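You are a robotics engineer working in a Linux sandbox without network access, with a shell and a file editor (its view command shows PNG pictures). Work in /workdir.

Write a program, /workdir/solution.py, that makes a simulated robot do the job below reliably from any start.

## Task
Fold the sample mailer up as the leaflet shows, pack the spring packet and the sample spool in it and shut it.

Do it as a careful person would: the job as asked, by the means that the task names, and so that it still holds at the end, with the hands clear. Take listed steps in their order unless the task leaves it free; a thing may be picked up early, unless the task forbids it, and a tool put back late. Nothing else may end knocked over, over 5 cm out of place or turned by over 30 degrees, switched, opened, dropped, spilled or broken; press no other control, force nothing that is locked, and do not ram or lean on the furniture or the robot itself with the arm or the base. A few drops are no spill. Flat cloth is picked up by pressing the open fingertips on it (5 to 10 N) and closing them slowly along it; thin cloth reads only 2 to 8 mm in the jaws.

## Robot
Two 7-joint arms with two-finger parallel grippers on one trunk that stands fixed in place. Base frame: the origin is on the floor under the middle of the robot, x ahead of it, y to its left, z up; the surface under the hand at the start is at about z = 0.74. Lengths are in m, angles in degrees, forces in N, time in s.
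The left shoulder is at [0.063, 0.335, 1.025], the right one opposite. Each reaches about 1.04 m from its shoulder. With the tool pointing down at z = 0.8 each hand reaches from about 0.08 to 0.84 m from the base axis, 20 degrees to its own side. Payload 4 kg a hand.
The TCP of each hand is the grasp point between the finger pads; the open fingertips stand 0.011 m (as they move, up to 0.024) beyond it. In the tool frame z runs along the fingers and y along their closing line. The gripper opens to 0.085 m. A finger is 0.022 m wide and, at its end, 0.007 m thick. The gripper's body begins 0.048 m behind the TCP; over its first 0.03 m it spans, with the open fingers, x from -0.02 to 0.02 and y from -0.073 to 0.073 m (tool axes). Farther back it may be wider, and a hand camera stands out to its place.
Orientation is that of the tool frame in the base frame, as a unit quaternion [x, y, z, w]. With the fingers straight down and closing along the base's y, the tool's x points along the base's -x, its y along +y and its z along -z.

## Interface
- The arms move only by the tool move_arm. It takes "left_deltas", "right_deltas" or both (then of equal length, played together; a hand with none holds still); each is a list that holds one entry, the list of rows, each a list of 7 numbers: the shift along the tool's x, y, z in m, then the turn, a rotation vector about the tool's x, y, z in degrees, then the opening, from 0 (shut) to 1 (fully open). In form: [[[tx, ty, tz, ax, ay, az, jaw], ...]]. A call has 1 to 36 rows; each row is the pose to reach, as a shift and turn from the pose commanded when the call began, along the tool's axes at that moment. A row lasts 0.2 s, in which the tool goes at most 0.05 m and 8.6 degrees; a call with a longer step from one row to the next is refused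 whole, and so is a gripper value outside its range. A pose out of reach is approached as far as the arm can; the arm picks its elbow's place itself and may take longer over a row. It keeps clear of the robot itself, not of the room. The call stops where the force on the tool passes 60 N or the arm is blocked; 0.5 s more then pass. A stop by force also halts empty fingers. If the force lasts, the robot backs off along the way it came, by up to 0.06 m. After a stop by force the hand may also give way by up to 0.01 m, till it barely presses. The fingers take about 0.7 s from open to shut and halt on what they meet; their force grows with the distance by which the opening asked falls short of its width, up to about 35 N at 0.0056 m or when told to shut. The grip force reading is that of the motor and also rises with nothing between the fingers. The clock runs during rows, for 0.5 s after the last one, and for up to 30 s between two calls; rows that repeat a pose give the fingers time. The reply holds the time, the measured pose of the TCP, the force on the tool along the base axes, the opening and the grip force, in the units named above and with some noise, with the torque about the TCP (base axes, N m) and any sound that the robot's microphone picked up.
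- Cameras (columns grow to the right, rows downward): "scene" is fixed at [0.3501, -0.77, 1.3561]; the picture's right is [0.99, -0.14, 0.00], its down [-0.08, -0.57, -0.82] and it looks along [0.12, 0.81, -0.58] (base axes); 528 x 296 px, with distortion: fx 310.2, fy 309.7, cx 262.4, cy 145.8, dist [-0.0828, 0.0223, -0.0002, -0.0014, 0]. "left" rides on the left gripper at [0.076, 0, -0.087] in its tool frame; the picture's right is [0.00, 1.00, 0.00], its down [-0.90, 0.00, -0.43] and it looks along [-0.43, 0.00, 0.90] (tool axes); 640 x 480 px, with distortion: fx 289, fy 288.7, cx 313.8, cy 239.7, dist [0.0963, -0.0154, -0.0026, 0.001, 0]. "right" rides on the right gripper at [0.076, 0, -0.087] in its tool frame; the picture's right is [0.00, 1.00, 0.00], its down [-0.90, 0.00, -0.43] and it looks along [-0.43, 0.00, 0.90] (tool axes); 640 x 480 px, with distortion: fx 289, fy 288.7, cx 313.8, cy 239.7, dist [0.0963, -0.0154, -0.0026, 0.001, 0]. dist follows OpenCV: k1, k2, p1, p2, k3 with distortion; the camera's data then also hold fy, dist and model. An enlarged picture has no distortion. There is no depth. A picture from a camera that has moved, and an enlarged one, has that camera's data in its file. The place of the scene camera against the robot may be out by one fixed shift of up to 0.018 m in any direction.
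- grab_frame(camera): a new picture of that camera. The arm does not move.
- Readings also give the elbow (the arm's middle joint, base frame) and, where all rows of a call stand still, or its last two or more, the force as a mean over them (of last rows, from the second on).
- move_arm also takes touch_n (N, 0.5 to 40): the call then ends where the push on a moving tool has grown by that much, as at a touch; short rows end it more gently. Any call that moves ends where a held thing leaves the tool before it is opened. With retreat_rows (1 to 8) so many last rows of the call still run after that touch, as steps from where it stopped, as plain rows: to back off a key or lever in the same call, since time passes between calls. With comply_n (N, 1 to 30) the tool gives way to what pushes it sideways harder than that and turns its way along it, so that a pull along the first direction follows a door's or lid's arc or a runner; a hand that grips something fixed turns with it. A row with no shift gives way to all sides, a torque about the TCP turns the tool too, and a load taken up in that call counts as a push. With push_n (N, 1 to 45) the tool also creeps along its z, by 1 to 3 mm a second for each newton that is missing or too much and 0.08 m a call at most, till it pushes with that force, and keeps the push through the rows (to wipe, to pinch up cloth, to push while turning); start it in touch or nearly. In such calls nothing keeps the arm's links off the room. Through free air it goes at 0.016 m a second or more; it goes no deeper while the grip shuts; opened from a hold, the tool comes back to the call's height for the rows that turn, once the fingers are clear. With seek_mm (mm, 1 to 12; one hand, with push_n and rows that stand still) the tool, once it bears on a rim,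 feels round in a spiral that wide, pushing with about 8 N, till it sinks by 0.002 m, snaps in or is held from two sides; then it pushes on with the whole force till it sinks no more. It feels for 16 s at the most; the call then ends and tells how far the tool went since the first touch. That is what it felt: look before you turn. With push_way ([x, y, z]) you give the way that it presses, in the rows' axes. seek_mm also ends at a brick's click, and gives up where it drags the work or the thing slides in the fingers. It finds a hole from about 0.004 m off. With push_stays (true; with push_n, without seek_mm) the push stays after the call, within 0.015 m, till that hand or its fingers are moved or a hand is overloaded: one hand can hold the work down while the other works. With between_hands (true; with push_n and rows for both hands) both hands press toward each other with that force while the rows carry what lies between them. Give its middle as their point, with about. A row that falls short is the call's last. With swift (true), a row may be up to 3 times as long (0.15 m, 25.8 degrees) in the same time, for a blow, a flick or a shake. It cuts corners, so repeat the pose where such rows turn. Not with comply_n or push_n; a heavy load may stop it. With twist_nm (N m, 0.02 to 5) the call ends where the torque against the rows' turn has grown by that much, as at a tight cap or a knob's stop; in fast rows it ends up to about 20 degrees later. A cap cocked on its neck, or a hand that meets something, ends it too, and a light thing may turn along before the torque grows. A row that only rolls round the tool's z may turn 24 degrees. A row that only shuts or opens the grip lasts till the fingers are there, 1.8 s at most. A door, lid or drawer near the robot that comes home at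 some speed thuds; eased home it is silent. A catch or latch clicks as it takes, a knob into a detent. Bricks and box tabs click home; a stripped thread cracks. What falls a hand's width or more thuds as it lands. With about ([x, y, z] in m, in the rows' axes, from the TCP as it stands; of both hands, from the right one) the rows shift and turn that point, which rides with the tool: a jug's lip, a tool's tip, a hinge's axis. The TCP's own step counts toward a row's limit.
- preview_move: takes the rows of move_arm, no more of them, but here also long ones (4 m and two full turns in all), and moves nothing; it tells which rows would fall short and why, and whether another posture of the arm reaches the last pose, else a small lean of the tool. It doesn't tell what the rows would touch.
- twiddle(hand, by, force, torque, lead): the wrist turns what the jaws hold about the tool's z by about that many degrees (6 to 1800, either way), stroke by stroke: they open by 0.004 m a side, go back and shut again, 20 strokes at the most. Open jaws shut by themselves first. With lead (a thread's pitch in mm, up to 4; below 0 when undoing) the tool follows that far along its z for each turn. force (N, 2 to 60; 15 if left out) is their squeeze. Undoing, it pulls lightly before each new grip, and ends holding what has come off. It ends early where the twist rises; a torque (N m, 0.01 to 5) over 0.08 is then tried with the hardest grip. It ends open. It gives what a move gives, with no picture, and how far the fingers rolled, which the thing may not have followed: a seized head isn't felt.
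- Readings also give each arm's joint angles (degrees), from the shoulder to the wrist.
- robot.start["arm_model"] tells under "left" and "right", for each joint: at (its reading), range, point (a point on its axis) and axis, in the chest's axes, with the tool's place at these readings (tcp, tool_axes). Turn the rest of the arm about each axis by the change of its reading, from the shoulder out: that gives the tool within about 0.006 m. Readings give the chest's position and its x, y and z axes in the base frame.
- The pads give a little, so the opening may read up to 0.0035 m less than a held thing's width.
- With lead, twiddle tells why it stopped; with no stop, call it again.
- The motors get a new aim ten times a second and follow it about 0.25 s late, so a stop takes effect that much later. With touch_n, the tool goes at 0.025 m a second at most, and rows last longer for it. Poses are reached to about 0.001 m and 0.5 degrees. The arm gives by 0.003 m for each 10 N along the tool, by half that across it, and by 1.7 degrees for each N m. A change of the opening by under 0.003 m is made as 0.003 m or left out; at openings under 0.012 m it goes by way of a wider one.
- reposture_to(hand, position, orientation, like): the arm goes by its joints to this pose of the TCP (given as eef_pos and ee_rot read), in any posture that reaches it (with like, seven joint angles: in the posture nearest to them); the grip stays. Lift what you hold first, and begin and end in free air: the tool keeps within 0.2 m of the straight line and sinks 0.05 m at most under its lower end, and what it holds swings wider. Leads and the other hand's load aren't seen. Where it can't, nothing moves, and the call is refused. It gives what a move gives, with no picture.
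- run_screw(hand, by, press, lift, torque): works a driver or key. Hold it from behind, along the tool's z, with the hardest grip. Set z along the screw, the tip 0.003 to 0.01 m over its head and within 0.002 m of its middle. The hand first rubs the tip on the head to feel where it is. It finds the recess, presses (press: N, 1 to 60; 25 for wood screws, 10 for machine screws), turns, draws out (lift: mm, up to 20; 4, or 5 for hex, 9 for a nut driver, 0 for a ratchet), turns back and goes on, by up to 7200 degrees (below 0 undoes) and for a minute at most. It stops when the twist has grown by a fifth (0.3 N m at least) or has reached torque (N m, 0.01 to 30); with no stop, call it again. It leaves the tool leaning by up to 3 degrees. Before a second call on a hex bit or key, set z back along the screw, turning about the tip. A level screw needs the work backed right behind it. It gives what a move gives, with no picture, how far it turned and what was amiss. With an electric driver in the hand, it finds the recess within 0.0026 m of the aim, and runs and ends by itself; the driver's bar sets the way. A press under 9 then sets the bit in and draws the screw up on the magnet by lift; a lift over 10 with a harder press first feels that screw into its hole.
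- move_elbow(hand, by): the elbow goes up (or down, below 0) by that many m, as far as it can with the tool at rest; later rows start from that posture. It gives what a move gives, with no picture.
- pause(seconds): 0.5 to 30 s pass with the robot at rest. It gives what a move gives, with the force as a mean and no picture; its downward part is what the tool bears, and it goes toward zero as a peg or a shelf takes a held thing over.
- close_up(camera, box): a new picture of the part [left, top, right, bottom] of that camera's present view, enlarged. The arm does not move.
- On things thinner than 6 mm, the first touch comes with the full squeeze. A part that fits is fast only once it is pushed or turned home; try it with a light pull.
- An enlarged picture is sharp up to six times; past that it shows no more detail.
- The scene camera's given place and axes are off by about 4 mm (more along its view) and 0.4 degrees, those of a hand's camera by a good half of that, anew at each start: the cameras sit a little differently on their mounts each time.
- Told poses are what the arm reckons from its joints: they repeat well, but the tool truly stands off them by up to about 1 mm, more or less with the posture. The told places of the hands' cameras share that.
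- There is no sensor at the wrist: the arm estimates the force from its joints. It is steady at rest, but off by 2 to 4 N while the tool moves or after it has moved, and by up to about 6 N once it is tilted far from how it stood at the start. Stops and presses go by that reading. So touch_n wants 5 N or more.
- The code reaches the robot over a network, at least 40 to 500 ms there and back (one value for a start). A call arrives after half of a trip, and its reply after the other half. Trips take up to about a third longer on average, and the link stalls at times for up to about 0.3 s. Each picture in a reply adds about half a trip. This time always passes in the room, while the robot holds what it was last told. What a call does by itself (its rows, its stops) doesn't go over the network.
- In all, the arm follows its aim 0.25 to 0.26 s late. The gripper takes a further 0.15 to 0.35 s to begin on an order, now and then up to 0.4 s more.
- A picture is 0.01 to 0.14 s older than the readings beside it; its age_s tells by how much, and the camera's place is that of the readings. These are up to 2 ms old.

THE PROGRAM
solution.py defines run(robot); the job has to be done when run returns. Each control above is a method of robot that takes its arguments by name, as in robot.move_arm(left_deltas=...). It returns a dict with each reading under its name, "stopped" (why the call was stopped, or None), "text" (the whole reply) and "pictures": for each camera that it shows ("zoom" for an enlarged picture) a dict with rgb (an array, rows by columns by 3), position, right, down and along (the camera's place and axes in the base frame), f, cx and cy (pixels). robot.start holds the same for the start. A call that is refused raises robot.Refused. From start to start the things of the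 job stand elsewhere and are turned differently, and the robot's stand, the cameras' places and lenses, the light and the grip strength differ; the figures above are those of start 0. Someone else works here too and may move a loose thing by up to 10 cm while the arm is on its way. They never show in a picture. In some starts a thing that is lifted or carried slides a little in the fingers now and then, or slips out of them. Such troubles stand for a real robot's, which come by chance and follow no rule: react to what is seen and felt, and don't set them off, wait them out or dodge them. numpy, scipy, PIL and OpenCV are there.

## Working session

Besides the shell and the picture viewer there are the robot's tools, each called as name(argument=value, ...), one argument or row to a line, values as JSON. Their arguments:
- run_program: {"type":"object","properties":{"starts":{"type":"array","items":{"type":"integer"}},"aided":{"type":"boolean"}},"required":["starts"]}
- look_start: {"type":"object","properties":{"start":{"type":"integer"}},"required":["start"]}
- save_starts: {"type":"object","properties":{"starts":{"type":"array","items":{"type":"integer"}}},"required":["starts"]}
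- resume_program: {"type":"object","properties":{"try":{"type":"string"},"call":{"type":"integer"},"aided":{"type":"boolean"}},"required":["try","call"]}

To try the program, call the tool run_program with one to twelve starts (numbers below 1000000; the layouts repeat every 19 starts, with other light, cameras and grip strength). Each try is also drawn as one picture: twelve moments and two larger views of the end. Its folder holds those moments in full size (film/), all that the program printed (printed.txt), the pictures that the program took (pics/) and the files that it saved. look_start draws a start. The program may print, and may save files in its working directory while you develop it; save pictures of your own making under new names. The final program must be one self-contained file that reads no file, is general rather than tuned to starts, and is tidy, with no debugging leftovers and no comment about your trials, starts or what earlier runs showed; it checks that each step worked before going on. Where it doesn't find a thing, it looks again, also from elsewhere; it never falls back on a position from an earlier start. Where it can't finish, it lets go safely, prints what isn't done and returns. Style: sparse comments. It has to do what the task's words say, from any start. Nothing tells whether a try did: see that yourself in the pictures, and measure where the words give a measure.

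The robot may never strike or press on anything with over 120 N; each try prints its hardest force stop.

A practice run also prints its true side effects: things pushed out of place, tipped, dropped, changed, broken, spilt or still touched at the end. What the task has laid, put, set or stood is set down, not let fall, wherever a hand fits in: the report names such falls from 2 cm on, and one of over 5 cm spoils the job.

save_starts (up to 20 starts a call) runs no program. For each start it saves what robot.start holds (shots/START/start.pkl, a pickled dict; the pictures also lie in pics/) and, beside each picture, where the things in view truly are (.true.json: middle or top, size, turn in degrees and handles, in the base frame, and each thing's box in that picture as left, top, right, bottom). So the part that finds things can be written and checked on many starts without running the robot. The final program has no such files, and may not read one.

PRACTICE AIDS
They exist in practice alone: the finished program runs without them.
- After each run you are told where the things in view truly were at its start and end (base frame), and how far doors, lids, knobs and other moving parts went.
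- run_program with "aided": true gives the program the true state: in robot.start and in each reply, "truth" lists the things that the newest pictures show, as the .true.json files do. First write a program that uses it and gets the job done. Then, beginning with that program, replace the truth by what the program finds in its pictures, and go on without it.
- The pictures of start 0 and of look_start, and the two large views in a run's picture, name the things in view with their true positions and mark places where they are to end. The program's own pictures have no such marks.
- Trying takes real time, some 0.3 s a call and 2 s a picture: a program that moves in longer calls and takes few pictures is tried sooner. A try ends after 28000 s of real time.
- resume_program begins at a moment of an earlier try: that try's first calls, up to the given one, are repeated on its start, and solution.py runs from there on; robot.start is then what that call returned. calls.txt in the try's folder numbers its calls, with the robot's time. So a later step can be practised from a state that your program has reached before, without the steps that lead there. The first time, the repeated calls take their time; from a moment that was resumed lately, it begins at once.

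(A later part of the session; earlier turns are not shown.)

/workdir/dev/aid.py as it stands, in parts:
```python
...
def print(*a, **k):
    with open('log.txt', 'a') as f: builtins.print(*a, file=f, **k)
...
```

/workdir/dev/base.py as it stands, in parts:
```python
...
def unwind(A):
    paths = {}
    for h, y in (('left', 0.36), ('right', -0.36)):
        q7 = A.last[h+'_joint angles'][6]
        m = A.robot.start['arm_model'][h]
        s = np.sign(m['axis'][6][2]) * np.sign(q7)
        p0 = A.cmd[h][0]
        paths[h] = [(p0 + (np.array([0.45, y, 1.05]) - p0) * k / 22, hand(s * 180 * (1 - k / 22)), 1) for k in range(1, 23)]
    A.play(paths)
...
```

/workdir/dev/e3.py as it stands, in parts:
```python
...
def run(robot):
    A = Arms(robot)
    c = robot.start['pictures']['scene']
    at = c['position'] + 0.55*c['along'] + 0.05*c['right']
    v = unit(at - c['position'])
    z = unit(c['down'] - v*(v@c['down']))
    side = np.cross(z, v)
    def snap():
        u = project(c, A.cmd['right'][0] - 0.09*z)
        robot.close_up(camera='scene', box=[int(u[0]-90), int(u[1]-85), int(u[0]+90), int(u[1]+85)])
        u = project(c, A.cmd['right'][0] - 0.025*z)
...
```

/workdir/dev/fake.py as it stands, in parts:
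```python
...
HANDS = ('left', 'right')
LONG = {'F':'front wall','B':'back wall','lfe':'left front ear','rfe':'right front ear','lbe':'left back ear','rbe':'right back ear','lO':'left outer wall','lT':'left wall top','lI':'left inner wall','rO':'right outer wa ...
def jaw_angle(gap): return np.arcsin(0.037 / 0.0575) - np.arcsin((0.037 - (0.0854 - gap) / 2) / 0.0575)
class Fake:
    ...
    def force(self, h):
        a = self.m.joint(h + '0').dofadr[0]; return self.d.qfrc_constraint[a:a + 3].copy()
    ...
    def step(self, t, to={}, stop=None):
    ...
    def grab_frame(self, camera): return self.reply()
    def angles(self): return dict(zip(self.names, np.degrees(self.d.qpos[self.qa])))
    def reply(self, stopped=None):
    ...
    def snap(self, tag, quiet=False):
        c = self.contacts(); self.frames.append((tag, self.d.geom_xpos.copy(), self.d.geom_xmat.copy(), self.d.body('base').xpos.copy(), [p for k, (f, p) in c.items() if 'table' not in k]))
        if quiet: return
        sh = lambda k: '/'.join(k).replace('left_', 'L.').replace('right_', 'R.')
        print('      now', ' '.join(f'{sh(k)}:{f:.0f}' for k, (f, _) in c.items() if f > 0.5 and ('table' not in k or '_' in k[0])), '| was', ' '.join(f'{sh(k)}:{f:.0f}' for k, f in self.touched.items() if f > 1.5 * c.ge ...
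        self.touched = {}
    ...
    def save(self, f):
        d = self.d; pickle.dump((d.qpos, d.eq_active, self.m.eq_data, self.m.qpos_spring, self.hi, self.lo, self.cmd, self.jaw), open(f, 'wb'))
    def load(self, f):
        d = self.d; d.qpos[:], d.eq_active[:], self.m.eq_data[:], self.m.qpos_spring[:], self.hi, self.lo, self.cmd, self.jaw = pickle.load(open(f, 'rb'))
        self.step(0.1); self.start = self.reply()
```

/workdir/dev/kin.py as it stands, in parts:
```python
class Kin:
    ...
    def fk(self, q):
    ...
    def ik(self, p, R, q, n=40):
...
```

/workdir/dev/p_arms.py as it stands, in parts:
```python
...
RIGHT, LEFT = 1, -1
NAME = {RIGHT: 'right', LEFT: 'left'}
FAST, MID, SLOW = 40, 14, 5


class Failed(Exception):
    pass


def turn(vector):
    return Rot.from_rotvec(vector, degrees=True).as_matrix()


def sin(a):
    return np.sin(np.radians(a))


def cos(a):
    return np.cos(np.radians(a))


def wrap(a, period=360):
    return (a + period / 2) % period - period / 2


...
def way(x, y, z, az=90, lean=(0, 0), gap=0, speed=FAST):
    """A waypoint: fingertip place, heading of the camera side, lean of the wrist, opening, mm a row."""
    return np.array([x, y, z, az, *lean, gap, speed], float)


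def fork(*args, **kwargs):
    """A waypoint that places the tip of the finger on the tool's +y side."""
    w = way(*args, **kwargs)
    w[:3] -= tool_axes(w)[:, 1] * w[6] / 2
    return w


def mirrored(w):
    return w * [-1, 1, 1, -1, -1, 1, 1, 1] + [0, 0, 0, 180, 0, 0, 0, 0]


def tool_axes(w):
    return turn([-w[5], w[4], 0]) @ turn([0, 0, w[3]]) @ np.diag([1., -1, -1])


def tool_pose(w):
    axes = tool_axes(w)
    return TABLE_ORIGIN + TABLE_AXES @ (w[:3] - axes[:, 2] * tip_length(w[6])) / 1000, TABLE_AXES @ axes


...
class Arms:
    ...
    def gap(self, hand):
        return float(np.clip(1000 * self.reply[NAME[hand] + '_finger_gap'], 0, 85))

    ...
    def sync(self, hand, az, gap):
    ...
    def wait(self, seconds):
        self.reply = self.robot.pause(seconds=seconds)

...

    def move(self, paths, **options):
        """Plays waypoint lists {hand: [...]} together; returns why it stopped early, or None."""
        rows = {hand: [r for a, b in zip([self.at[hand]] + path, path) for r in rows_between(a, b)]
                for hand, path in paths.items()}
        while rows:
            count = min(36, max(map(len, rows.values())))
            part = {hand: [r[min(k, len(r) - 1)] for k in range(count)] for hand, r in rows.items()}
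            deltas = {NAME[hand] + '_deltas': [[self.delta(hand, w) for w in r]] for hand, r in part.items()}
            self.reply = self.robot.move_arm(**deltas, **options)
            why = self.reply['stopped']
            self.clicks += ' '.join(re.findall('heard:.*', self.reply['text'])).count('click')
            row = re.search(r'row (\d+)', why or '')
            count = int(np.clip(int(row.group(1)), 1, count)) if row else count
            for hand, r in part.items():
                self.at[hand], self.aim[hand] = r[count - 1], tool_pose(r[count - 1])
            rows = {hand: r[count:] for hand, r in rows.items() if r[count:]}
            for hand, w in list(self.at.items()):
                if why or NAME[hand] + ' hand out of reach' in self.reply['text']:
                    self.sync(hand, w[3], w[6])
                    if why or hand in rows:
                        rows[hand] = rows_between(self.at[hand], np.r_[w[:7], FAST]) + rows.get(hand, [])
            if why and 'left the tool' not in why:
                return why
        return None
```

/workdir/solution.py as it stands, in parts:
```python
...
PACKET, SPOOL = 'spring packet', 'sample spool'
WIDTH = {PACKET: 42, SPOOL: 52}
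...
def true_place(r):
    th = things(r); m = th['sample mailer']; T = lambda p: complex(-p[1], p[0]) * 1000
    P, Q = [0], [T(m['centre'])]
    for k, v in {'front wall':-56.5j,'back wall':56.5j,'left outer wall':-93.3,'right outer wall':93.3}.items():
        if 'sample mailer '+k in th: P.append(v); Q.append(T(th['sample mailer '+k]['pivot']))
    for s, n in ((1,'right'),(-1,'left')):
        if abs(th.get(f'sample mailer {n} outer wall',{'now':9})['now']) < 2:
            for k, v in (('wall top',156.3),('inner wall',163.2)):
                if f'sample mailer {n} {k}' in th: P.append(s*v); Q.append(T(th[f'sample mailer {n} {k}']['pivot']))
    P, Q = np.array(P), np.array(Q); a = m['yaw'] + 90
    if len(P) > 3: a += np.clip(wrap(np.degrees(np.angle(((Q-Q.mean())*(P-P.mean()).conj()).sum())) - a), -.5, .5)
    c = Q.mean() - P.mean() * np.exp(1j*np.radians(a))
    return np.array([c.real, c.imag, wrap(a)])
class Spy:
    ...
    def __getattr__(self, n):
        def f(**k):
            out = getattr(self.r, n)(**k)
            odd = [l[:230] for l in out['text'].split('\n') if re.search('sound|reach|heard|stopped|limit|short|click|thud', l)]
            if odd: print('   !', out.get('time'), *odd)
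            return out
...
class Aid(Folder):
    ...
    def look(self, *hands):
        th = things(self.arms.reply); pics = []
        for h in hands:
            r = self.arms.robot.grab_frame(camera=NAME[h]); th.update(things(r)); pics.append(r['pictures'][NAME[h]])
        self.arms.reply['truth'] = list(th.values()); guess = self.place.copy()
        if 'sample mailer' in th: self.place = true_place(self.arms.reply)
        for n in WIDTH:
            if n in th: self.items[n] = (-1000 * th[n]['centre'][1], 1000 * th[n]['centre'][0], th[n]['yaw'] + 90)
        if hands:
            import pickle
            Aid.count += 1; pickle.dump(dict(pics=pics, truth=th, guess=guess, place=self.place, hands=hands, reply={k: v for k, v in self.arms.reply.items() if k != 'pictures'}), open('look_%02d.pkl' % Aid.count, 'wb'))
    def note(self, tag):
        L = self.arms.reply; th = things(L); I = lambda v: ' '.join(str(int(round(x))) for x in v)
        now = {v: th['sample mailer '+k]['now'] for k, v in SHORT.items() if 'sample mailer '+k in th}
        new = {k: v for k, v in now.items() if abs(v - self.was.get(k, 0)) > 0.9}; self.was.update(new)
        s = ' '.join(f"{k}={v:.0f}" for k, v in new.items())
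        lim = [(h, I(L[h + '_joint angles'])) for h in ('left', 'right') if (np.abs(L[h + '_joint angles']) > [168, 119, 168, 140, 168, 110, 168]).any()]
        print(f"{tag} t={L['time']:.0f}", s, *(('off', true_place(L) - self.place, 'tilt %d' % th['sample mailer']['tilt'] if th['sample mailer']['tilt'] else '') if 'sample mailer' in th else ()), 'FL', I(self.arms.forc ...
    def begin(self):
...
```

```bash
cd /workdir; python3 - <<'EOF'
import json,glob,numpy as np
for s in range(19):
    T={}
    for f in glob.glob(f'shots/{s}/pics/*.true.json'):
        d=json.load(open(f)); d=d if isinstance(d,list) else d.get('things',d)
        for t in d: T[t['name']]=t
    g=lambda n:(f"({-T[n]['centre'][1]*1000:.0f},{T[n]['centre'][0]*1000:.0f},z{T[n]['centre'][2]*1000:.0f},{(T[n]['yaw']+90+180)%360-180:.0f})" if n in T else '-')
    print(s,'M',g('sample mailer'),'P',g('spring packet'),'S',g('sample spool'),'L',g('leaflet'), [n for n in T if 'mailer' not in n and n not in('leaflet','spring packet','sample spool')])
EOF
```

```text
0 M (-60,497,z741,-118) P (320,429,z749,154) S (-337,400,z749,1) L - []
1 M (47,507,z741,2) P (285,376,z749,152) S (-328,579,z749,-28) L - []
2 M (114,361,z741,11) P (376,561,z749,167) S (-118,584,z749,88) L - []
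3 M (118,478,z741,9) P (458,577,z749,113) S (-240,600,z749,-41) L - []
4 M (-30,505,z741,50) P (325,452,z749,-32) S (-268,467,z749,43) L - []
5 M (-87,534,z741,44) P (292,685,z749,-8) S (-423,635,z749,113) L - []
6 M (-37,553,z741,-161) P (276,394,z749,-158) S (-221,344,z749,-110) L - []
7 M (-38,414,z741,26) P (260,317,z749,-53) S (-263,594,z749,-122) L - []
8 M (-54,449,z741,-101) P (384,514,z749,-7) S (-213,596,z749,106) L (138,807,z873,-18) []
9 M (87,615,z741,-156) P (356,459,z749,69) S (-83,446,z749,-27) L - []
10 M (78,541,z741,95) P (301,475,z749,-90) S (-301,587,z749,170) L - []
11 M (24,596,z741,-152) P (338,553,z749,82) S (-311,513,z749,89) L - []
12 M (39,528,z741,-122) P (348,513,z749,152) S (-304,392,z749,147) L - []
13 M (48,447,z741,-24) P (306,605,z749,-99) S (-389,520,z749,-120) L - []
14 M (17,425,z741,-51) P (345,355,z749,49) S (-179,527,z749,20) L - []
15 M (39,563,z741,-118) P (279,698,z749,-65) S (-434,678,z749,42) L - []
16 M (-63,523,z741,-5) P (360,529,z749,-16) S (-317,418,z749,-94) L - []
17 M (-39,588,z741,-101) P (233,689,z749,86) S (-236,466,z749,131) L - []
18 M (-1,528,z741,-116) P (351,454,z749,31) S (-381,415,z749,-128) L - []
```

```bash
cd /workdir/dev; cat > p_fold.py <<'EOF'


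HOME_JOINTS = [0, 20, 0, 100, 0, 60, 0]
WORK = np.array([0., 500, 0])
PARKING = {PACKET: (450, 540), SPOOL: (450, 440)}
FRONT_GRIP = way(-40, -58.3, 33, 180, (-25, -3), 50, MID)
WALL_GRIP = way(-90, -8, 9, -90, (0, -5), 30, MID)
CORNER_GRIP = way(-57, -58, 63, 0, (-60, 0), 24, MID)
FRONT_TILT = way(-40, -58.3, 61, 180, (-28, -3), 0, MID)
WALL_TILT = way(-92, -8, 11, -90, (-9, -5), 0, 8)


def press(x, y, az, lean, depth, top=90, drag=(0, 0)):
    low = 3 + 11 * sin(np.hypot(*lean))
    return [way(x, y, top, az, lean, 85), way(x, y, low + 6, az, lean, 85, 25),
            way(x + drag[0], y + drag[1], low - depth, az, lean, 85, 8)]


def edge_lift(hinge, out, length, az):
    """Shut fingers bear on a flap's edge and take it up by friction: the approach and the stroke."""
    def arc(angle, inset, speed=SLOW):
        reach = length - inset
        return way(*(np.array(hinge) + np.array(out) * (11 + reach * cos(angle))),
                   reach * sin(angle) + 0.1 * max(inset, 0) - 0.4, az, speed=speed)
    return ([backed(arc(0, -8, FAST), 94), backed(arc(0, -8, FAST), 14), arc(0, -8, 8)],
            [arc(0, 19), arc(25, 19), arc(45, 13), arc(62, 7), arc(45, -12, MID), arc(3, -12, MID)])


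def on_wall(end, angle, reach=52, lean=18, off=5, sink=0, speed=MID):
    return way(-25, end * (56.5 + reach * cos(angle) + off * sin(angle)), 1.4 + reach * sin(angle) - off * cos(angle) - sink,
               225 - 45 * end, (0, end * lean), speed=speed)


def astride(rise, bend, x=52, slack=2, speed=8):
    """Jaws from the side over the tuck's crease, one pad's edge on the lid and one on the tuck."""
    lid, tuck = (np.array([-cos(a), sin(a)]) for a in (rise, rise - bend))
    crease = [56.5, 64.4] + 109.7 * lid
    a, b = crease - 52 * lid, crease + 37 * tuck
    slope = np.degrees(np.arctan2(b[1] - a[1], a[0] - b[0]))
    y, z = (a + b) / 2 + 12 * np.array([sin(slope), cos(slope)])
    return way(x, y, z - 1, 180 - slope, (86, 0), min(85, np.linalg.norm(a - b) + slack), speed)


class Job:
    """Moves are written in the mailer's frame with the right hand as the main one, and mirrored for the left."""

    def __init__(self, robot):
        self.arms, self.eyes = Arms(robot), Eyes(robot)
        self.place = None
        self.angles = dict.fromkeys(PANELS, 0.)
        self.items = {}
        self.side = RIGHT
        self.grip = None

    def note(self, tag):
        pass

    def own(self, *panels):
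        return [f'{NAME[self.side]} {panel}' for panel in panels]

    def least(self, *panels):
        return min(self.angles[panel] for panel in self.own(*panels))

    def to_table(self, w, place=None):
        place = self.place if place is None else place
        w = mirrored(w) if self.side == LEFT else w.copy()
        spin = turn([0, 0, place[2]])[:2, :2]
        w[:2], w[3], w[4:6] = place[:2] + spin @ w[:2], w[3] + place[2], spin @ w[4:6]
        return w

    def go(self, main=(), other=(), place=None, **options):
        self.arms.move({hand: [self.to_table(w, place) for w in path]
                        for hand, path in ((self.side, main), (-self.side, other)) if path}, **options)

    def near(self, place, distance, angle):
        return np.hypot(*(self.place - place)[:2]) < distance and abs(wrap(self.place[2] - place[2])) < angle

    def until(self, done, act, look, trouble, tries=4):
        for attempt in range(tries):
            if done():
                return
            try:
                act(attempt)
            except Upset as e:
                self.note(f'UPSET {e}')
                self.let_go(*([self.side] if self.grip is not None else NAME))
            look()
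        if trouble and not done():
            raise Failed(trouble)

    def let_go(self, *hands, by=24):
        opened = {hand: jaws(self.arms.at[hand], min(85, self.arms.at[hand][6] + by), 25) for hand in hands}
        self.arms.move({hand: [w] * 3 + [backed(w, 85)] for hand, w in opened.items()})

    # Looking

    def look(self, hands, panels=()):
        raise NotImplementedError

    def survey(self, *panels):
        self.arms.move({h: [way(180 * h, 450, 330, 90, (0, -15), 85)] for h in NAME})
        self.look(NAME, panels)

    def survey_across(self, *panels):
        self.arms.move({h: [np.r_[self.arms.at[h][:2], 240, self.arms.at[h][3:7], FAST], way(140 * h, 435, 280, 90 - 90 * h, gap=85)]
                        for h in NAME})
        self.look(NAME, panels)

    def survey_inside(self, *panels):
        above = way(135, -25, 180, 270, gap=85)
        self.go([above], [mirrored(above)], place=self.place * [1, 1, 0])
        self.look(NAME, ('back', 'lid', 'tuck') + panels)

    def view(self, *panels):
        """Looks with the main hand, and renews the other hand's grip if the mailer is not where it should hold it."""
        for _ in range(4):
            self.go([way(200, -20, 190, 180, (55, 0), 85)], place=WORK)
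            self.look([self.side], ('back',) + panels)
            if self.arms.gap(-self.side) > 1.5 and self.near(WORK, 8, 4):
                return
            self.let_go(-self.side)
            self.take(self.grip)
        raise Failed('the mailer could not be held')

    # Getting ready

    def home(self, hand):
        self.arms.repose(hand, way(250 * hand, 450, 330, 90, (0, -15), 85), HOME_JOINTS)

    def clear_table(self):
        for hand in NAME:
            self.home(hand)
        self.survey()
        for item in WIDTH:
            self.seek(item)
            self.until(lambda: abs(self.items[item][0]) > 400, lambda _: self.park(item), lambda: self.seek(item),
                       f'the {item} could not be moved aside')
        self.survey()

    def lay_across(self):
        self.side = RIGHT if wrap(self.place[2]) < 0 else LEFT
        goal = np.array([-45. * self.side, 435, -90 * self.side])
        self.until(lambda: self.near(goal, 15, 5), lambda _: self.turn_blank(goal), self.survey_across,
                   'the flat mailer could not be turned')

    def turn_blank(self, goal):
        begin = self.place

        def corner(place, sx, sy, out=0, z=0, az=0, speed=FAST):
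            x, y, _ = turn([0, 0, place[2]]) @ [sx * (153 + out), sy * (64.5 + out), 0]
            return way(place[0] + x, place[1] + y, z, az + place[2], speed=speed)

        def reach(sx):
            return max(np.hypot(*(corner(begin, h * sx, h * self.side)[:2] - [335 * h, 63])) for h in NAME)

        def cage(*steps):
            self.arms.move({h: [corner(place, h * sx, h * self.side, out, z, az, v) for place, out, z, v in steps] for h in NAME})
        sx = min((1, -1), key=reach)
        middle = (begin[2] + goal[2]) / 2
        az = 90 + wrap(middle - 90, 180) - middle
        cage((begin, 12, 70, FAST), (begin, 12, 12, FAST), (begin, 12, -0.2, 6))
        self.confirm(*NAME)
        cage((begin, -0.5, -0.2, 4), *[(begin + (goal - begin) * k / 16, -0.5, -0.2, 25) for k in range(1, 17)])
        self.place = goal
        cage((goal, 6, 0.5, 5), (goal, 6, 90, FAST))
        self.arms.move({h: [way(200 * h, 435, 160, 90 - 45 * h)] for h in NAME})
        self.note('turned')

    def calibrate(self):
        for az in (45, 135):
            self.arms.move({h: [way(170 * h, 435, 250, 90 + (az - 30) * h, gap=85)] for h in NAME})
            self.look(NAME)

    # The packet and the spool

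    def seek(self, item):
        x, y, _ = self.items[item]
        hand = RIGHT if x > 0 else LEFT
        self.arms.move({hand: [way(x + 20 * hand, y - 12, 130, 90 + 60 * hand, gap=85)]})
        self.look([hand])

    def pick(self, item, lean=0):
        x, y, heading = self.items[item]
        self.side = hand = RIGHT if x > 0 else LEFT
        az = 90 + 60 * hand
        az += wrap(heading - az, 180) if item == PACKET else 0

        def at(z, gap, speed=MID):
            return way(x, y, z + lean / 5, az, (lean * cos(az), lean * sin(az)), gap, speed)
        self.arms.move({hand: [at(45, 80, FAST), at(4, 80)] + [at(4, WIDTH[item] - 4)] * 3})
        self.note('picked')
        self.carry(item, [at(22, WIDTH[item] - 4)])

    def carry(self, item, path, **options):
        if self.arms.gap(self.side) < WIDTH[item] - 2.7:
            raise Upset('nothing between the fingers')
        self.arms.move({self.side: path}, carrying=True, **options)

    def park(self, item):
        def at(z, speed):
            return way(PARKING[item][0] * self.side, PARKING[item][1], z, 90 + 90 * self.side, gap=WIDTH[item] - 4, speed=speed)
        self.pick(item)
        self.carry(item, [at(22, 25), at(4, SLOW)])
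        self.items[item] = at(4, SLOW)[[0, 1, 3]]
        self.let_go(self.side, by=35)

    def packed(self, item):
        x, y, _ = turn([0, 0, -self.place[2]]) @ [*(self.items[item][:2] - self.place[:2]), 0]
        return abs(x) < 70 and abs(y) < 40

    def put_in(self, item):
        def at(y, z, speed=MID, gap=WIDTH[item] - 4):
            return way(59 - WIDTH[item] / 2 - z / 6, y, z, 270, (-11, -14), gap, speed)
        self.seek(item)
        self.pick(item, 14)
        beside = [way(x, -12, z, 270, (0, -14), WIDTH[item] - 4, 25) for x, z in ((240, 25), (200, 80))]
        self.carry(item, [self.to_table(w) for w in beside + [at(-12, 80, 25)]])
        self.look([-self.side])
        self.carry(item, [self.to_table(w) for w in (at(-12, 80), at(0, 40), at(4, 14, SLOW))])
        self.note('lowered')
        self.go([at(4, 13, gap=WIDTH[item] + 9)] * 4 + [at(-14, 90, gap=WIDTH[item] + 9)])

    def pack(self):
        self.let_go(-self.side)
        self.grip = None
        self.survey_inside()
        for item in WIDTH:
            def act(_):
                hand = RIGHT if self.items[item][0] > 0 else LEFT
                self.arms.move({-hand: [way(self.place[0] - 260 * hand, self.place[1] - 30, 180, 90 - 135 * hand, (-25 * hand, 0), 85)]})
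                self.put_in(item)
            self.until(lambda: self.packed(item), act, self.survey_inside, f'the {item} could not be put in')

    # Front and back wall

    def raise_front(self, attempt):
        ready, lift = edge_lift((-30, -56.5), (0, -1), 63, 270)
        self.go(press(-30, 22, 90, (0, 22), 24, drag=(4, -6)), ready)
        self.confirm(-self.side)
        if self.angles['front'] < 18:
            self.go(other=lift)
            self.note('lifted')
        sink = 9 if self.angles['front'] > 70 else 5
        self.go(other=[way(-30, y, z, 270, (0, -18), speed=v) for y, z, v in ((-132, 5, MID), (-110, 18, 8), (-72, 34, MID))]
                + [on_wall(-1, 120), on_wall(-1, 148, speed=8), on_wall(-1, 148, sink=sink)])
        self.arms.wait(12)
        self.note('over')
        self.go(other=[on_wall(-1, a) for a in (120, 95, 70)] + [way(-30, -110, 85, 270, (0, -18))])
        self.note('front')

    def crease_back(self):
        """Pulls the back wall up by the tuck flap, as the wall itself offers no free edge."""
        def swing(angle, gap=0, up=0):
            return way(0, 56.5 + 174.5 * cos(angle), 27 + up + 174.5 * sin(angle), 180, gap=gap, speed=25)
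        ready, lift = edge_lift((0, 229.2), (0, 1), 57, 90)
        self.go(ready)
        self.go(other=[way(0, 60, 110, 270, (0, -18), 85)] + press(0, 145, 270, (0, -28), 23, 50, drag=(4, 6)))
        self.confirm(self.side)
        if self.angles['tuck'] < 18:
            self.go(lift)
            self.note('tuck')
        self.go([way(0, 315, 45, 90), way(0, 262, 45, 180, gap=70), way(0, 262, 2, 180, gap=70, speed=MID),
                 way(0, 247, 4, 180, gap=70, speed=8), way(0, 232, 20, 180, gap=70, speed=8),
                 way(0, 229, 27, 180, gap=20), way(0, 229, 27, 180), way(0, 229, 27, 180)])
        self.note('pinched')
        if self.arms.gap(self.side) < 1.5:
            raise Upset('nothing between the fingers')
        self.go(other=[way(0, 145, 25, 270, (0, -28), 85, MID)] + press(0, 0, 270, (0, -15), 17, 25))
        self.go([swing(a) for a in (10, 20, 30, 40, 50, 60, 70, 80, 70, 60, 50, 42)])
        self.note('raised')
        self.go([swing(42, 60), swing(42, 60, 40)], [way(0, 0, 30, 270, (0, -15), 85, MID), way(0, 0, 75, 270, (0, -15), 85)])

    def raise_back(self, attempt):
        self.go([way(0, 290, 215, 180, (0, 25))], press(-192, 0, 180, (-8, 0), 24, 110))
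        self.confirm(-self.side)
        sink = 14 if self.angles['back'] > 70 else 10
        self.go([way(-25, 280, 65, 180, (0, 55))]
                + [on_wall(1, *k, speed=16) for k in ((28, 150, 55, 10), (50, 135, 55, 10), (70, 110, 50, 10), (90, 80, 45, 8), (120, 52, 30))]
                + [on_wall(1, 146, speed=8), on_wall(1, 148, sink=sink, speed=SLOW)])
        self.arms.wait(20)
        self.note('over')
        self.go([on_wall(1, 120, 52, 30), on_wall(1, 90, 70, 45, 10), on_wall(1, 50, 120, 55)])
        self.note('back')

    def raise_walls(self):
        def look():
            self.survey_across('front', 'back', 'tuck', 'left front ear', 'right front ear', 'left back ear', 'right back ear')
        self.until(lambda: self.angles['front'] > 75, self.raise_front, look, 'the front wall did not come up')
        self.until(lambda: self.angles['front'] > 86.5, self.raise_front, look, None, 1)
        self.until(lambda: self.angles['back'] > 28, lambda _: self.crease_back(), look, 'the back wall could not be creased')
        self.until(lambda: self.angles['back'] > 75, self.raise_back, look, 'the back wall did not come up')
        self.until(lambda: self.angles['back'] > 86.5, self.raise_back, look, None, 1)

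    # Side walls

    def take(self, grip):
        """The other hand takes hold of the mailer, over from the main hand if that has it, and draws it to the work place."""
        self.grip = grip
        shut = jaws(grip, 0, 25)
        self.go(other=[backed(jaws(grip, grip[6], FAST), 85), grip] + [shut] * 3)
        if self.arms.at[self.side][6] == 0:
            self.let_go(self.side)
        if self.arms.gap(-self.side) > 1.5:
            count = 1 if self.near(WORK, 10, 5) else 12
            self.arms.move({-self.side: [self.to_table(shut, self.place + (WORK - self.place) * (k + 1) / count) for k in range(count)]})
            self.place = WORK
        self.note('taken')

    def change_hands(self, grip):
        self.side = -self.side
        self.take(grip)

    def fold_ears(self, attempt):
        def at(x, y, gap=50, speed=FAST, z=20):
            return way(x, end * (y + gap / 2), z, 180, (40 + z, 0), gap, speed)
        for end, ear in ((1, 'back ear'), (-1, 'front ear')):
            if self.least(ear) < 55:
                self.go([at(185, 100, z=40), at(128, 100), at(128, 55, speed=10), at(116, 34, speed=8), at(92, 26, speed=8, z=24),
                         at(68, 32, speed=8, z=31)] + dwell(at(68, 52, 12, z=31), 3))
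                self.note('ear')
                self.go([at(72, 34, z=31), at(120, 34, speed=MID, z=30), at(170, 34, z=30)])

    def crease_side(self, attempt):
        """The holder tilts the mailer, so that a finger gets under the side flap and bends it up."""
        def at(x, y, z, lean=55, speed=MID):
            return way(x, y, z, 270, (lean, 0), 0, speed)
        self.go([at(255, -20, 60, speed=FAST), at(245, -20, 11, speed=FAST)],
                [FRONT_TILT if self.grip is FRONT_GRIP else WALL_TILT], place=WORK)
        self.go([at(208, -20, 9)])
        self.note('under')
        self.go(other=[jaws(self.grip, 0)], place=WORK)
        self.go([self.on_side(a) for a in (20, 40, 60, 75, 60, 40)] + [at(215, -20, 55)])

    @staticmethod
    def on_side(angle):
        reach = min(112, 126 - 0.35 * angle)
        return way(95 + reach * cos(angle) + 7 * sin(angle), angle / 5 - 20, reach * sin(angle) - 6 * cos(angle), 270, (50, 0), 0, MID)

    def square_back(self):
        def at(x, gap, speed=FAST):
            return way(x, 61, 128, 180, (75, 0), gap, speed)
        self.go([at(175, 60), at(120, 60), at(120, 20)] + dwell(at(120, 4), 5) + dwell(at(120, 40), 3) + [at(230, 40)])

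    def roll_side(self, attempt):
        def at(x, z, lean, gap, speed=4):
            return fork(x, -4, z, 270, (lean, -5), gap, speed)

        def astride_wall(z, gap, lean=0):
            return way(min(90, 94.5 - gap / 2) - lean / 4, -8, z, 270, (lean, -5), gap, 2)

        def palm(z, gap):
            return way(89, 20, z, 270, (0, -30), gap, SLOW)
        self.square_back()
        self.note('square')
        self.go([way(230, -20, 50, 270, (55, 0))] + [self.on_side(a) for a in (22, 40, 60, 75)])
        self.go([at(104, 94, 40, 50, 10), at(84, 91, 40, 50, 8), at(72, 79, 35, 50), at(69, 66, 30, 45), at(69, 56, 30, 45)])
        self.note('flat')
        self.go([at(62, 51, 25, 42), at(62, 40, 10, 35), at(68, 25, 0, 27), at(62, 10, 0, 33)])
        self.note('down')
        squeeze = [astride_wall(10, 22)] * 2 + [astride_wall(10, 15)] * 2 + [astride_wall(10, 11)] * 3
        rock = [astride_wall(10, 0)] * 2 + [astride_wall(12, 0, 8), astride_wall(9, 0)]
        push = ([astride_wall(16, 16)] * 3 + [palm(18, 16), palm(3, 16)] + [palm(3, 11)] * 3
                + [palm(-4, 11), palm(18, 11), astride_wall(10, 11)])
        for stroke in (squeeze, push, rock, push):
            self.go(stroke)
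            self.note('seat')
            if self.arms.clicks >= 2 and stroke is push:
                break
        self.angles.update(dict.fromkeys(self.own('outer', 'top', 'inner', 'front ear', 'back ear'), 90.))
        self.let_go(self.side, by=16)
        self.note('let go')

    def side_wall(self):
        self.view(*self.own('front ear', 'back ear'))
        self.until(lambda: self.least('front ear', 'back ear') > 55, self.fold_ears,
                   lambda: self.view(*self.own('front ear', 'back ear')), 'the ears did not fold in')
        self.until(lambda: self.least('outer') > 24, self.crease_side, lambda: self.view(*self.own('outer')),
                   'a side flap did not come up')
        self.arms.clicks = 0
        self.until(lambda: self.arms.clicks >= 2, self.roll_side, lambda: self.view(*self.own('outer')),
                   'the tabs of a side wall did not click home', 1)

    def side_walls(self):
        self.arms.move({self.side: [self.to_table(way(200, -20, 190, 180, (55, 0), 85), WORK)]})
        self.take(FRONT_GRIP)
        self.side_wall()
        self.change_hands(WALL_GRIP)
        self.side_wall()

    # The lid

    def fold_tuck(self, attempt):
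        """Only just past square: the tuck's spring against the front wall is what keeps the lid shut."""
        def at(y, z, speed=8):
            return way(40, y, z, 55, (69, -48), 0, speed)
        self.go([way(170, -40, 230, 120, (70, -20)), at(36, 245, FAST)]
                + [at(69.5 - 57 * sin(k), 181 + 57 * cos(k)) for k in (35, 50, 70, 90)] + [at(6, 174)])
        self.note('tuck')
        self.go([at(0, 225, MID), way(170, -40, 220, 120, (70, -20), 44)])

    def fold_wing(self, attempt):
        def at(x, y, gap, speed=FAST):
            return way(x, y + gap / 2, 122, 180, (80, 0), gap, speed)
        self.go([at(175, 86, 44), at(122, 86, 44), at(122, 66, 44, 6), at(115, 40, 50, 8), at(88, 24, 55, 8), at(55, 28, 50, 8)])
        self.go([at(50, 45, 26, 6)] + dwell(at(52, 58, 0), 5))
        self.note('wing')
        self.go([at(58, 32, 50)] * 2 + [at(110, 32, 50, MID), at(170, 30, 44)])

    def fold_flaps(self):
        def wing():
            self.until(lambda: self.least('wing') > 70, self.fold_wing, lambda: self.view(*self.own('wing')),
                       'a wing of the lid did not fold')
        self.side = LEFT
        self.take(CORNER_GRIP)
        self.view('lid', 'tuck')
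        wing()
        self.change_hands(CORNER_GRIP)
        self.view('lid', 'tuck')
        wing()
        self.until(lambda: self.angles['tuck'] > 47, self.fold_tuck, lambda: self.view('lid', 'tuck'), 'the tuck flap did not fold')

    def rise(self):
        return 180 - self.angles['back'] - self.angles['lid']

    def close_lid(self, attempt):
        def push(z, speed=FAST):
            return way(-20, -30, z, 0, (-25, 0), 0, speed)
        rise, bend = self.rise(), self.angles['tuck']
        if rise > 25:
            self.go([way(190, 20, 230, 180, (60, 0), 85), astride(rise + 8, bend - 4, 160, speed=FAST), astride(rise + 8, bend - 4, speed=25)]
                    + [astride(a, max(bend, 150 - a * 1.1)) for a in (85, 70, 55) if a < rise])
            self.note('half')
            if self.grip is not None:
                self.let_go(-self.side, by=16)
                self.grip = None
            self.go(other=[way(-150, -60, 160, 0, (-45, 0))])
            self.go([astride(45, 104), astride(37, 116), astride(31, 116, speed=4)])
            self.note('edge')
            self.go([astride(24, 112, speed=4)])
            self.note('in')
            self.go(other=[push(140), push(101, 8)])
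            self.go([astride(24, 112, slack=22)] * 2 + [astride(24, 112, 105, 22, MID), way(190, -20, 150, 180, (70, 0), 85)])
            self.note('held')
        else:
            self.go(other=[push(140), push(105, MID)])
        self.go(other=[push(64, 4)])
        self.arms.wait(5)
        self.note('pressed')
        self.go(other=[push(72, 2), push(150)])

    def shut(self):
        def look():
            above = way(200, -70, 170, 190, (50, -15), 85)
            self.go([above], [mirrored(above)], place=self.place * [1, 1, 0])
            self.look(NAME, ('lid', 'tuck'))
        self.until(lambda: self.rise() < 4, self.close_lid, look, 'the lid did not stay shut')
EOF
python3 - <<'EOF'
s=open('p_arms.py').read()
s=s.replace('''class Failed(Exception):
    pass
''','''class Failed(Exception):
    """A step can't be finished."""


class Upset(Failed):
    """A move didn't go as planned; the step may be tried again."""
''')
s=s.replace('''def tool_axes(w):''','''def jaws(w, gap, speed=None):
    return np.r_[w[:6], gap, speed or w[7]]


def backed(w, distance):
    return np.r_[w[:3] - distance * tool_axes(w)[:, 2], w[3:]]


def dwell(w, rows):
    """Rows of a set length at one pose: rows that stand quite still would wait for the fingers."""
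    return [backed(w, 0.3 * (k % 2)) for k in range(rows)]


def tool_axes(w):''')
s=s.replace("FAST, MID, SLOW = 40, 14, 5\n","FAST, MID, SLOW = 40, 14, 5\nPACKET, SPOOL = 'spring packet', 'sample spool'\nWIDTH = {PACKET: 42, SPOOL: 52}\n")
s=s.replace('''    def move(self, paths, **options):
        """Plays waypoint lists {hand: [...]} together; returns why it stopped early, or None."""''','''    def repose(self, hand, w, like):
        position, axes = tool_pose(w)
        self.reply = self.robot.reposture_to(hand=NAME[hand], position=position.tolist(),
                                             orientation=Rot.from_matrix(axes).as_quat().tolist(), like=like)
        self.sync(hand, w[3], self.at[hand][6])

    def move(self, paths, carrying=False, **options):
        """Plays waypoint lists {hand: [...]} together."""''')
s=s.replace('''            if why and 'left the tool' not in why:
                return why
        return None''','''            if why and (carrying or 'left the tool' not in why):
                raise Upset(why)''')
open('p_arms.py','w').write(s)
EOF
cat > p_model.py <<'EOF'


def both_sides(half):
    return half + [(-x, y) for x, y in reversed(half)]


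def blank():
    """The mailer's panels, flat, with the lid toward +y: parent, a point and the direction of the crease, outline."""
    ear = [(90, 60), (139, 60), (142, 63), (142, 101), (118, 115), (90, 117)]
    wing = [(82, 121), (100, 125.5), (118, 141.5), (135, 168), (135, 202), (82, 221)]
    inner = [(163.2, 53.5), (223.5, 51), (223.5, 41), (226.5, 39), (226.5, 20), (223.5, 18)]
    panels = {
        'base': (None, (0, 0), (1, 0), both_sides([(93.3, -56.5), (93.3, 56.5)])),
        'front': ('base', (0, -56.5), (-1, 0), both_sides([(90, -56.5), (90, -119.5), (10, -119.5), (8, -113), (3, -110)])),
        'back': ('base', (0, 56.5), (1, 0), both_sides([(90, 56.5), (90, 119.5)])),
        'lid': ('back', (0, 119.5), (1, 0), both_sides([(82, 119.5), (82, 229.2)])),
        'tuck': ('lid', (0, 229.2), (1, 0), both_sides([(77, 229.2), (77, 266), (72, 280), (58, 286)])),
    }
    for side, name in NAME.items():
        for part, parent, x, outline in (
                ('front ear', 'front', 90, np.array(ear) * [1, -1]),
                ('back ear', 'back', 90, ear),
                ('outer', 'base', 93.3, [(93.3, -57.5), (156.3, -57.5), (156.3, 57.5), (93.3, 57.5)]),
                ('top', name + ' outer', 156.3, [(156.3, -53.5), (163.2, -53.5), (163.2, 53.5), (156.3, 53.5)]),
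                ('inner', name + ' top', 163.2, inner + [(x, -y) for x, y in reversed(inner)]),
                ('wing', 'lid', 82, wing)):
            panels[f'{name} {part}'] = (parent, (side * x, 0), (0, -side), np.array(outline) * [side, 1])
    return panels


PANELS = blank()
EOF
cat > aid.py <<'EOF'

import builtins, pickle
def print(*a, **k):
    with open('log.txt', 'a') as f: builtins.print(*a, file=f, **k)
np.set_printoptions(precision=1, suppress=True, linewidth=200)
SHORT = {'front wall':'F','back wall':'B','left front ear':'lfe','right front ear':'rfe','left back ear':'lbe','right back ear':'rbe','left outer wall':'lO','left wall top':'lT','left inner wall':'lI','right outer wall':'rO','right wall top':'rT','right inner wall':'rI','lid':'L','left lid wing':'lW','right lid wing':'rW','tuck flap':'K'}
PANEL_OF = {k: k.replace(' wall', '').replace('lid wing', 'wing').replace(' flap', '') for k in SHORT}
def things(r): return {t['name']: t for t in r.get('truth', [])}
def true_place(r):
    th = things(r); m = th['sample mailer']; T = lambda p: complex(-p[1], p[0]) * 1000
    P, Q = [0], [T(m['centre'])]
    for k, v in {'front wall':-56.5j,'back wall':56.5j,'left outer wall':-93.3,'right outer wall':93.3}.items():
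        if 'sample mailer '+k in th: P.append(v); Q.append(T(th['sample mailer '+k]['pivot']))
    for s, n in ((1,'right'),(-1,'left')):
        if abs(th.get(f'sample mailer {n} outer wall',{'now':9})['now']) < 2:
            for k, v in (('wall top',156.3),('inner wall',163.2)):
                if f'sample mailer {n} {k}' in th: P.append(s*v); Q.append(T(th[f'sample mailer {n} {k}']['pivot']))
    P, Q = np.array(P), np.array(Q); a = m['yaw'] + 90
    if len(P) > 3: a += np.clip(wrap(np.degrees(np.angle(((Q-Q.mean())*(P-P.mean()).conj()).sum())) - a), -.5, .5)
    c = Q.mean() - P.mean() * np.exp(1j*np.radians(a))
    return np.array([c.real, c.imag, wrap(a)])
class Spy:
    def __init__(self, robot): self.r = robot; self.start = robot.start; self.Refused = robot.Refused
    def __getattr__(self, n):
        def f(**k):
            out = getattr(self.r, n)(**k)
            odd = [l[:230] for l in out['text'].split('\n') if re.search('sound|reach|heard|stopped|limit|short|click|thud', l)]
            if odd: print('   !', out.get('time'), *odd)
            return out
        return f
class Noted(Job):
    was = {}
    def __init__(self, robot): super().__init__(Spy(robot))
    def note(self, tag):
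        L = self.arms.reply; th = things(L); I = lambda v: ' '.join(str(int(round(x))) for x in v)
        now = {v: th['sample mailer '+k]['now'] for k, v in SHORT.items() if 'sample mailer '+k in th}
        new = {k: v for k, v in now.items() if abs(v - self.was.get(k, 0)) > 0.9}; self.was.update(new)
        s = ' '.join(f"{k}={v:.0f}" for k, v in new.items())
        lim = [(h, I(L[h + '_joint angles'])) for h in ('left', 'right') if (np.abs(L[h + '_joint angles']) > [168, 119, 168, 140, 168, 110, 168]).any()]
        print(f"{tag} t={L['time']:.0f}", s, *(('off', true_place(L) - self.place, 'tilt %d' % th['sample mailer']['tilt'] if th['sample mailer']['tilt'] else '') if 'sample mailer' in th and self.place is not None else ()), 'FL', I(self.arms.force(LEFT)), 'FR', I(self.arms.force(RIGHT)), *lim, 'g %.1f %.1f' % (self.arms.gap(LEFT), self.arms.gap(RIGHT)))
class Aid(Noted):
    count = 0
    def shoot(self, kind, hands, panels=()):
        th = things(self.arms.reply); pics = []
        for h in hands:
            r = self.arms.robot.grab_frame(camera=NAME[h]); th.update(things(r)); pics.append(r['pictures'][NAME[h]])
        self.arms.reply['truth'] = list(th.values()); Aid.count += 1
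        place = true_place(self.arms.reply) if 'sample mailer' in th else self.place
        pickle.dump(dict(kind=kind, pics=pics, truth=th, guess=self.place, angles=dict(self.angles), panels=panels, place=place, hands=list(hands), reply={k: v for k, v in self.arms.reply.items() if k != 'pictures'}), open('look_%02d.pkl' % Aid.count, 'wb'))
        return th, place
    def look(self, hands, panels=()):
        import sys
        th, self.place = self.shoot(sys._getframe(1).f_code.co_name, hands, panels)
        for k, v in PANEL_OF.items():
            if v in panels:
                if 'sample mailer ' + k in th: self.angles[v] = th['sample mailer ' + k]['now']
                elif SHORT[k] in self.was: self.angles[v] = min(90, self.was[SHORT[k]]); print('   unseen', v)
        for n in WIDTH:
            if n in th: self.items[n] = np.array([-1000 * th[n]['centre'][1], 1000 * th[n]['centre'][0], th[n]['yaw'] + 90])
    def confirm(self, *hands):
        th, place = self.shoot('confirm', hands)
        if not self.near(place, 8, 4): raise Upset('moved')
EOF
cat > e14.py <<'EOF'


def run(robot):
    S = Aid(robot)
    try:
        S.clear_table(); S.lay_across(); S.calibrate(); S.survey_across(); S.raise_walls(); S.side_walls(); S.pack(); S.fold_flaps(); S.shut(); S.note('DONE')
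    except Failed as e: print('FAILED', e)
EOF
echo -e "\n\nclass Eyes:\n    def __init__(self, robot): pass" > p_noeyes.py
cat > sim.py <<'EOF'
import sys, pickle, time, mujoco
from fake import Fake, LONG
for f in ('p_arms','p_model','p_noeyes','p_fold'): exec(open(f+'.py').read())
np.set_printoptions(precision=1, suppress=True, linewidth=200)
def unit(v): v=np.asarray(v,float); return v/np.linalg.norm(v)
exec(open('kin.py').read())
ST = pickle.load(open('../shots/1/start.pkl','rb'))
KIN = {h: Kin(ST['arm_model'][h], np.array(ST['chest position'])) for h in ('left','right')}
PANEL_OF = {k: v.replace(' wall', '').replace('lid wing', 'wing').replace(' flap', '') for k, v in LONG.items()}
def segdist(a,b,c,d):
    u=np.linspace(0,1,12)[:,None]; return np.linalg.norm((a+(b-a)*u)[:,None]-(c+(d-c)*u)[None],axis=2).min()
class Sim(Job):
    quiet = False
    def __init__(self, load=None, err=(0,0,0), **kw):
        self.r = r = Fake(**{'box':(0.46,0,-90),**kw}); self.err = np.array(err,float)
        if load: r.load(f'/tmp/{load}.pkl')
        super().__init__(r); self.look(); self.k = 0; self.gapmin = 999
        self.q = {h: np.array(ST[h+'_joint angles'])*[1,1,1,1,1,1,0] for h in KIN}
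        if load:
            self.arms.at, self.arms.aim, self.q, self.side, g = pickle.load(open(f'/tmp/{load}.arm','rb'))
            self.grip = next((x for x in (FRONT_GRIP, WALL_GRIP, CORNER_GRIP) if g is not None and x[0] == g[0]), None)
        G = {h:[g for g in range(r.m.ngeom) if r.m.geom(g).name.startswith(h)] for h in KIN}; step = r.step
        def st(*a):
            step(*a)
            if not self.quiet:
                x=r.d.geom_xpos; rb=r.m.geom_rbound
                for i in G['left']:
                    for j in G['right']:
                        if np.linalg.norm(x[i]-x[j])-rb[i]-rb[j] < min(0.05,self.gapmin/1000): self.gapmin=min(self.gapmin,1000*mujoco.mj_geomDistance(r.m,r.d,i,j,0.2,None) or 999)
        r.step = st
    def keep(self, f):
        self.r.save(f'/tmp/{f}.pkl'); pickle.dump((self.arms.at,self.arms.aim,self.q,self.side,self.grip),open(f'/tmp/{f}.arm','wb'))
    def true_place(self, n='base'):
        b = self.r.d.body(n); return np.array([-b.xpos[1]*1000, b.xpos[0]*1000, wrap(np.degrees(np.arctan2(b.xmat[3], b.xmat[0]))+90)])
    def look(self, *a, **k):
        self.place = self.true_place() + self.err; self.angles.update({PANEL_OF[k]: v for k, v in self.r.angles().items()})
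        self.items = {PACKET: self.true_place('packet'), SPOOL: self.true_place('spool')}
    def confirm(self, *a): pass
    def home(self, hand): self.arms.move({hand: [way(250 * hand, 450, 330, 90, (0, -15), 85)]})
    def note(self, tag):
        r = self.r
        if self.quiet: r.snap(tag, True); return
        bad = {}; arm = 999
        for _, to in r.rows[self.k:]:
            for h,(p,R,j) in to.items():
                self.q[h], e = KIN[h].ik(p,R,self.q[h]); mg = np.minimum(self.q[h]-KIN[h].lim[:,0],KIN[h].lim[:,1]-self.q[h])
                if e>0.5 or mg.min()<4: bad[h]=(round(e),self.q[h].round().astype(int).tolist())
            P=[KIN[h].fk(self.q[h])[3] for h in KIN]; arm=min(arm,1000*segdist(P[0][3],P[0][5],P[1][3],P[1][5])-95)
        self.k = len(r.rows); now = r.angles(); was = self.__dict__.setdefault('was', {})
        new = {k: v for k, v in now.items() if abs(v - was.get(k, 0)) > 1.5}; was.update(new)
        print(f'{tag} t={r.d.time:.0f}', ' '.join(f'{k}={v:.0f}' for k,v in new.items()), 'off',self.true_place()-self.place+self.err, 'tilt %.0f'%np.degrees(np.arccos(min(1,r.d.body('base').xmat[8]))), f'peak {r.peak:.0f} hands {self.gapmin:.0f} arms {arm:.0f}', 'LOCK'*int(r.d.eq_active[-2:].sum()), bad or '')
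        r.peak=0; self.gapmin=999; r.snap(tag)
EOF
cat > flt.sh <<'EOF'
#!/bin/bash
sed -E 's/(.[OIT]\/..e|base\/.I):[0-9]+ //g' | cut -c1-200
EOF
cat > t6.py <<'EOF'
exec(open('sim.py').read())
S=Sim(mu_card=0.6,mu_pad=0.9,box=(0.5,0.06,152),packet=(0.43,-0.32,64),spool=(0.4,0.337,0))
S.clear_table(); S.lay_across(); S.calibrate(); S.survey_across(); S.note('cal'); S.keep('flat'); S.raise_walls(); S.keep('walls'); S.side_walls(); S.keep('two'); S.pack(); S.keep('packed'); S.fold_flaps(); S.keep('wings'); S.close_lid(0)
EOF
time python3 t6.py 2>&1 | ./flt.sh
```

```text
picked t=9  off [0. 0. 0.] tilt 0 peak 0 hands 999 arms 265  
      now packet/R.a_pad:21 packet/R.b_pad:21 | was 
picked t=21  off [0. 0. 0.] tilt 0 peak 0 hands 999 arms 484  
      now L.a_pad/spool:19 L.b_pad/spool:19 | was packet/R.a_pad:21 packet/R.b_pad:21
turned t=42  off [ 0.2  1.5 -1.1] tilt 0 peak 26 hands 999 arms 216  
      now  | was L.a_pad/spool:21 L.b_pad/spool:21 L.a_pad/table:8 L.b_pad/table:13 R.a_pad/table:3 R.b_pad/table:8 L.b_pad/rO:1 lbe/R.a_pad:1 lbe/R.b_pad:2 lO/R.a_pad:2
cal t=58  off [0. 0. 0.] tilt 0 peak 0 hands 188 arms 185  
      now  | was 
lifted t=67 F=26 off [ 0.6 -0.2 -0.1] tilt 0 peak 40 hands 62 arms 157  
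      now base/R.a_pad:20 base/R.b_pad:19 | was L.b_pad/table:1 F/L.a_pad:15 F/L.b_pad:15
over t=72 F=148 lfe=-8 rfe=-8 off [ 0.6 -0.2 -0.1] tilt 0 peak 39 hands 13 arms 167  
      now base/R.a_pad:20 base/R.b_pad:19 F/L.a_pad:3 F/L.b_pad:3 | was 
front t=74 F=87 lfe=-0 rfe=-0 off [ 0.6 -0.2 -0.1] tilt 0 peak 39 hands 18 arms 175  
      now base/R.a_pad:20 base/R.b_pad:19 | was F/L.a_pad:2 F/L.b_pad:2
tuck t=89 K=26 off [-0.9 -0.4  0. ] tilt 0 peak 41 hands 72 arms 160  
      now L/L.a_pad:18 L/L.b_pad:19 | was R.b_pad/table:1 K/R.a_pad:18 K/R.b_pad:20
pinched t=95 K=89 off [-0.6 -0.6  0. ] tilt 0 peak 38 hands 13 arms 149  
      now L/L.a_pad:18 L/L.b_pad:19 K/R.a_pad:33 K/R.b_pad:35 | was L/R.b_pad:10
raised t=103 B=41 K=48 off [-1.7 -0.4 -0. ] tilt 0 peak 28 hands 13 arms 145  
      now base/L.a_pad:14 base/L.b_pad:14 K/R.a_pad:34 K/R.b_pad:33 | was L/L.a_pad:8 L/L.b_pad:8
over t=121 B=150 lbe=-11 rbe=-11 K=44 off [-0.2  0.  -0.1] tilt 0 peak 39 hands 32 arms 128  
      now B/R.b_pad:7 lI/L.a_pad:19 lI/L.b_pad:19 | was base/L.a_pad:4 base/L.b_pad:4 L/R.b_finger:1 L/R.a_pad:6 B/R.a_pad:6
back t=124 B=87 lbe=-1 rbe=-1 off [-0.4  0.  -0.1] tilt 0 peak 38 hands 36 arms 150  
      now lI/L.a_pad:19 lI/L.b_pad:19 | was B/R.b_pad:4 B/R.a_pad:3
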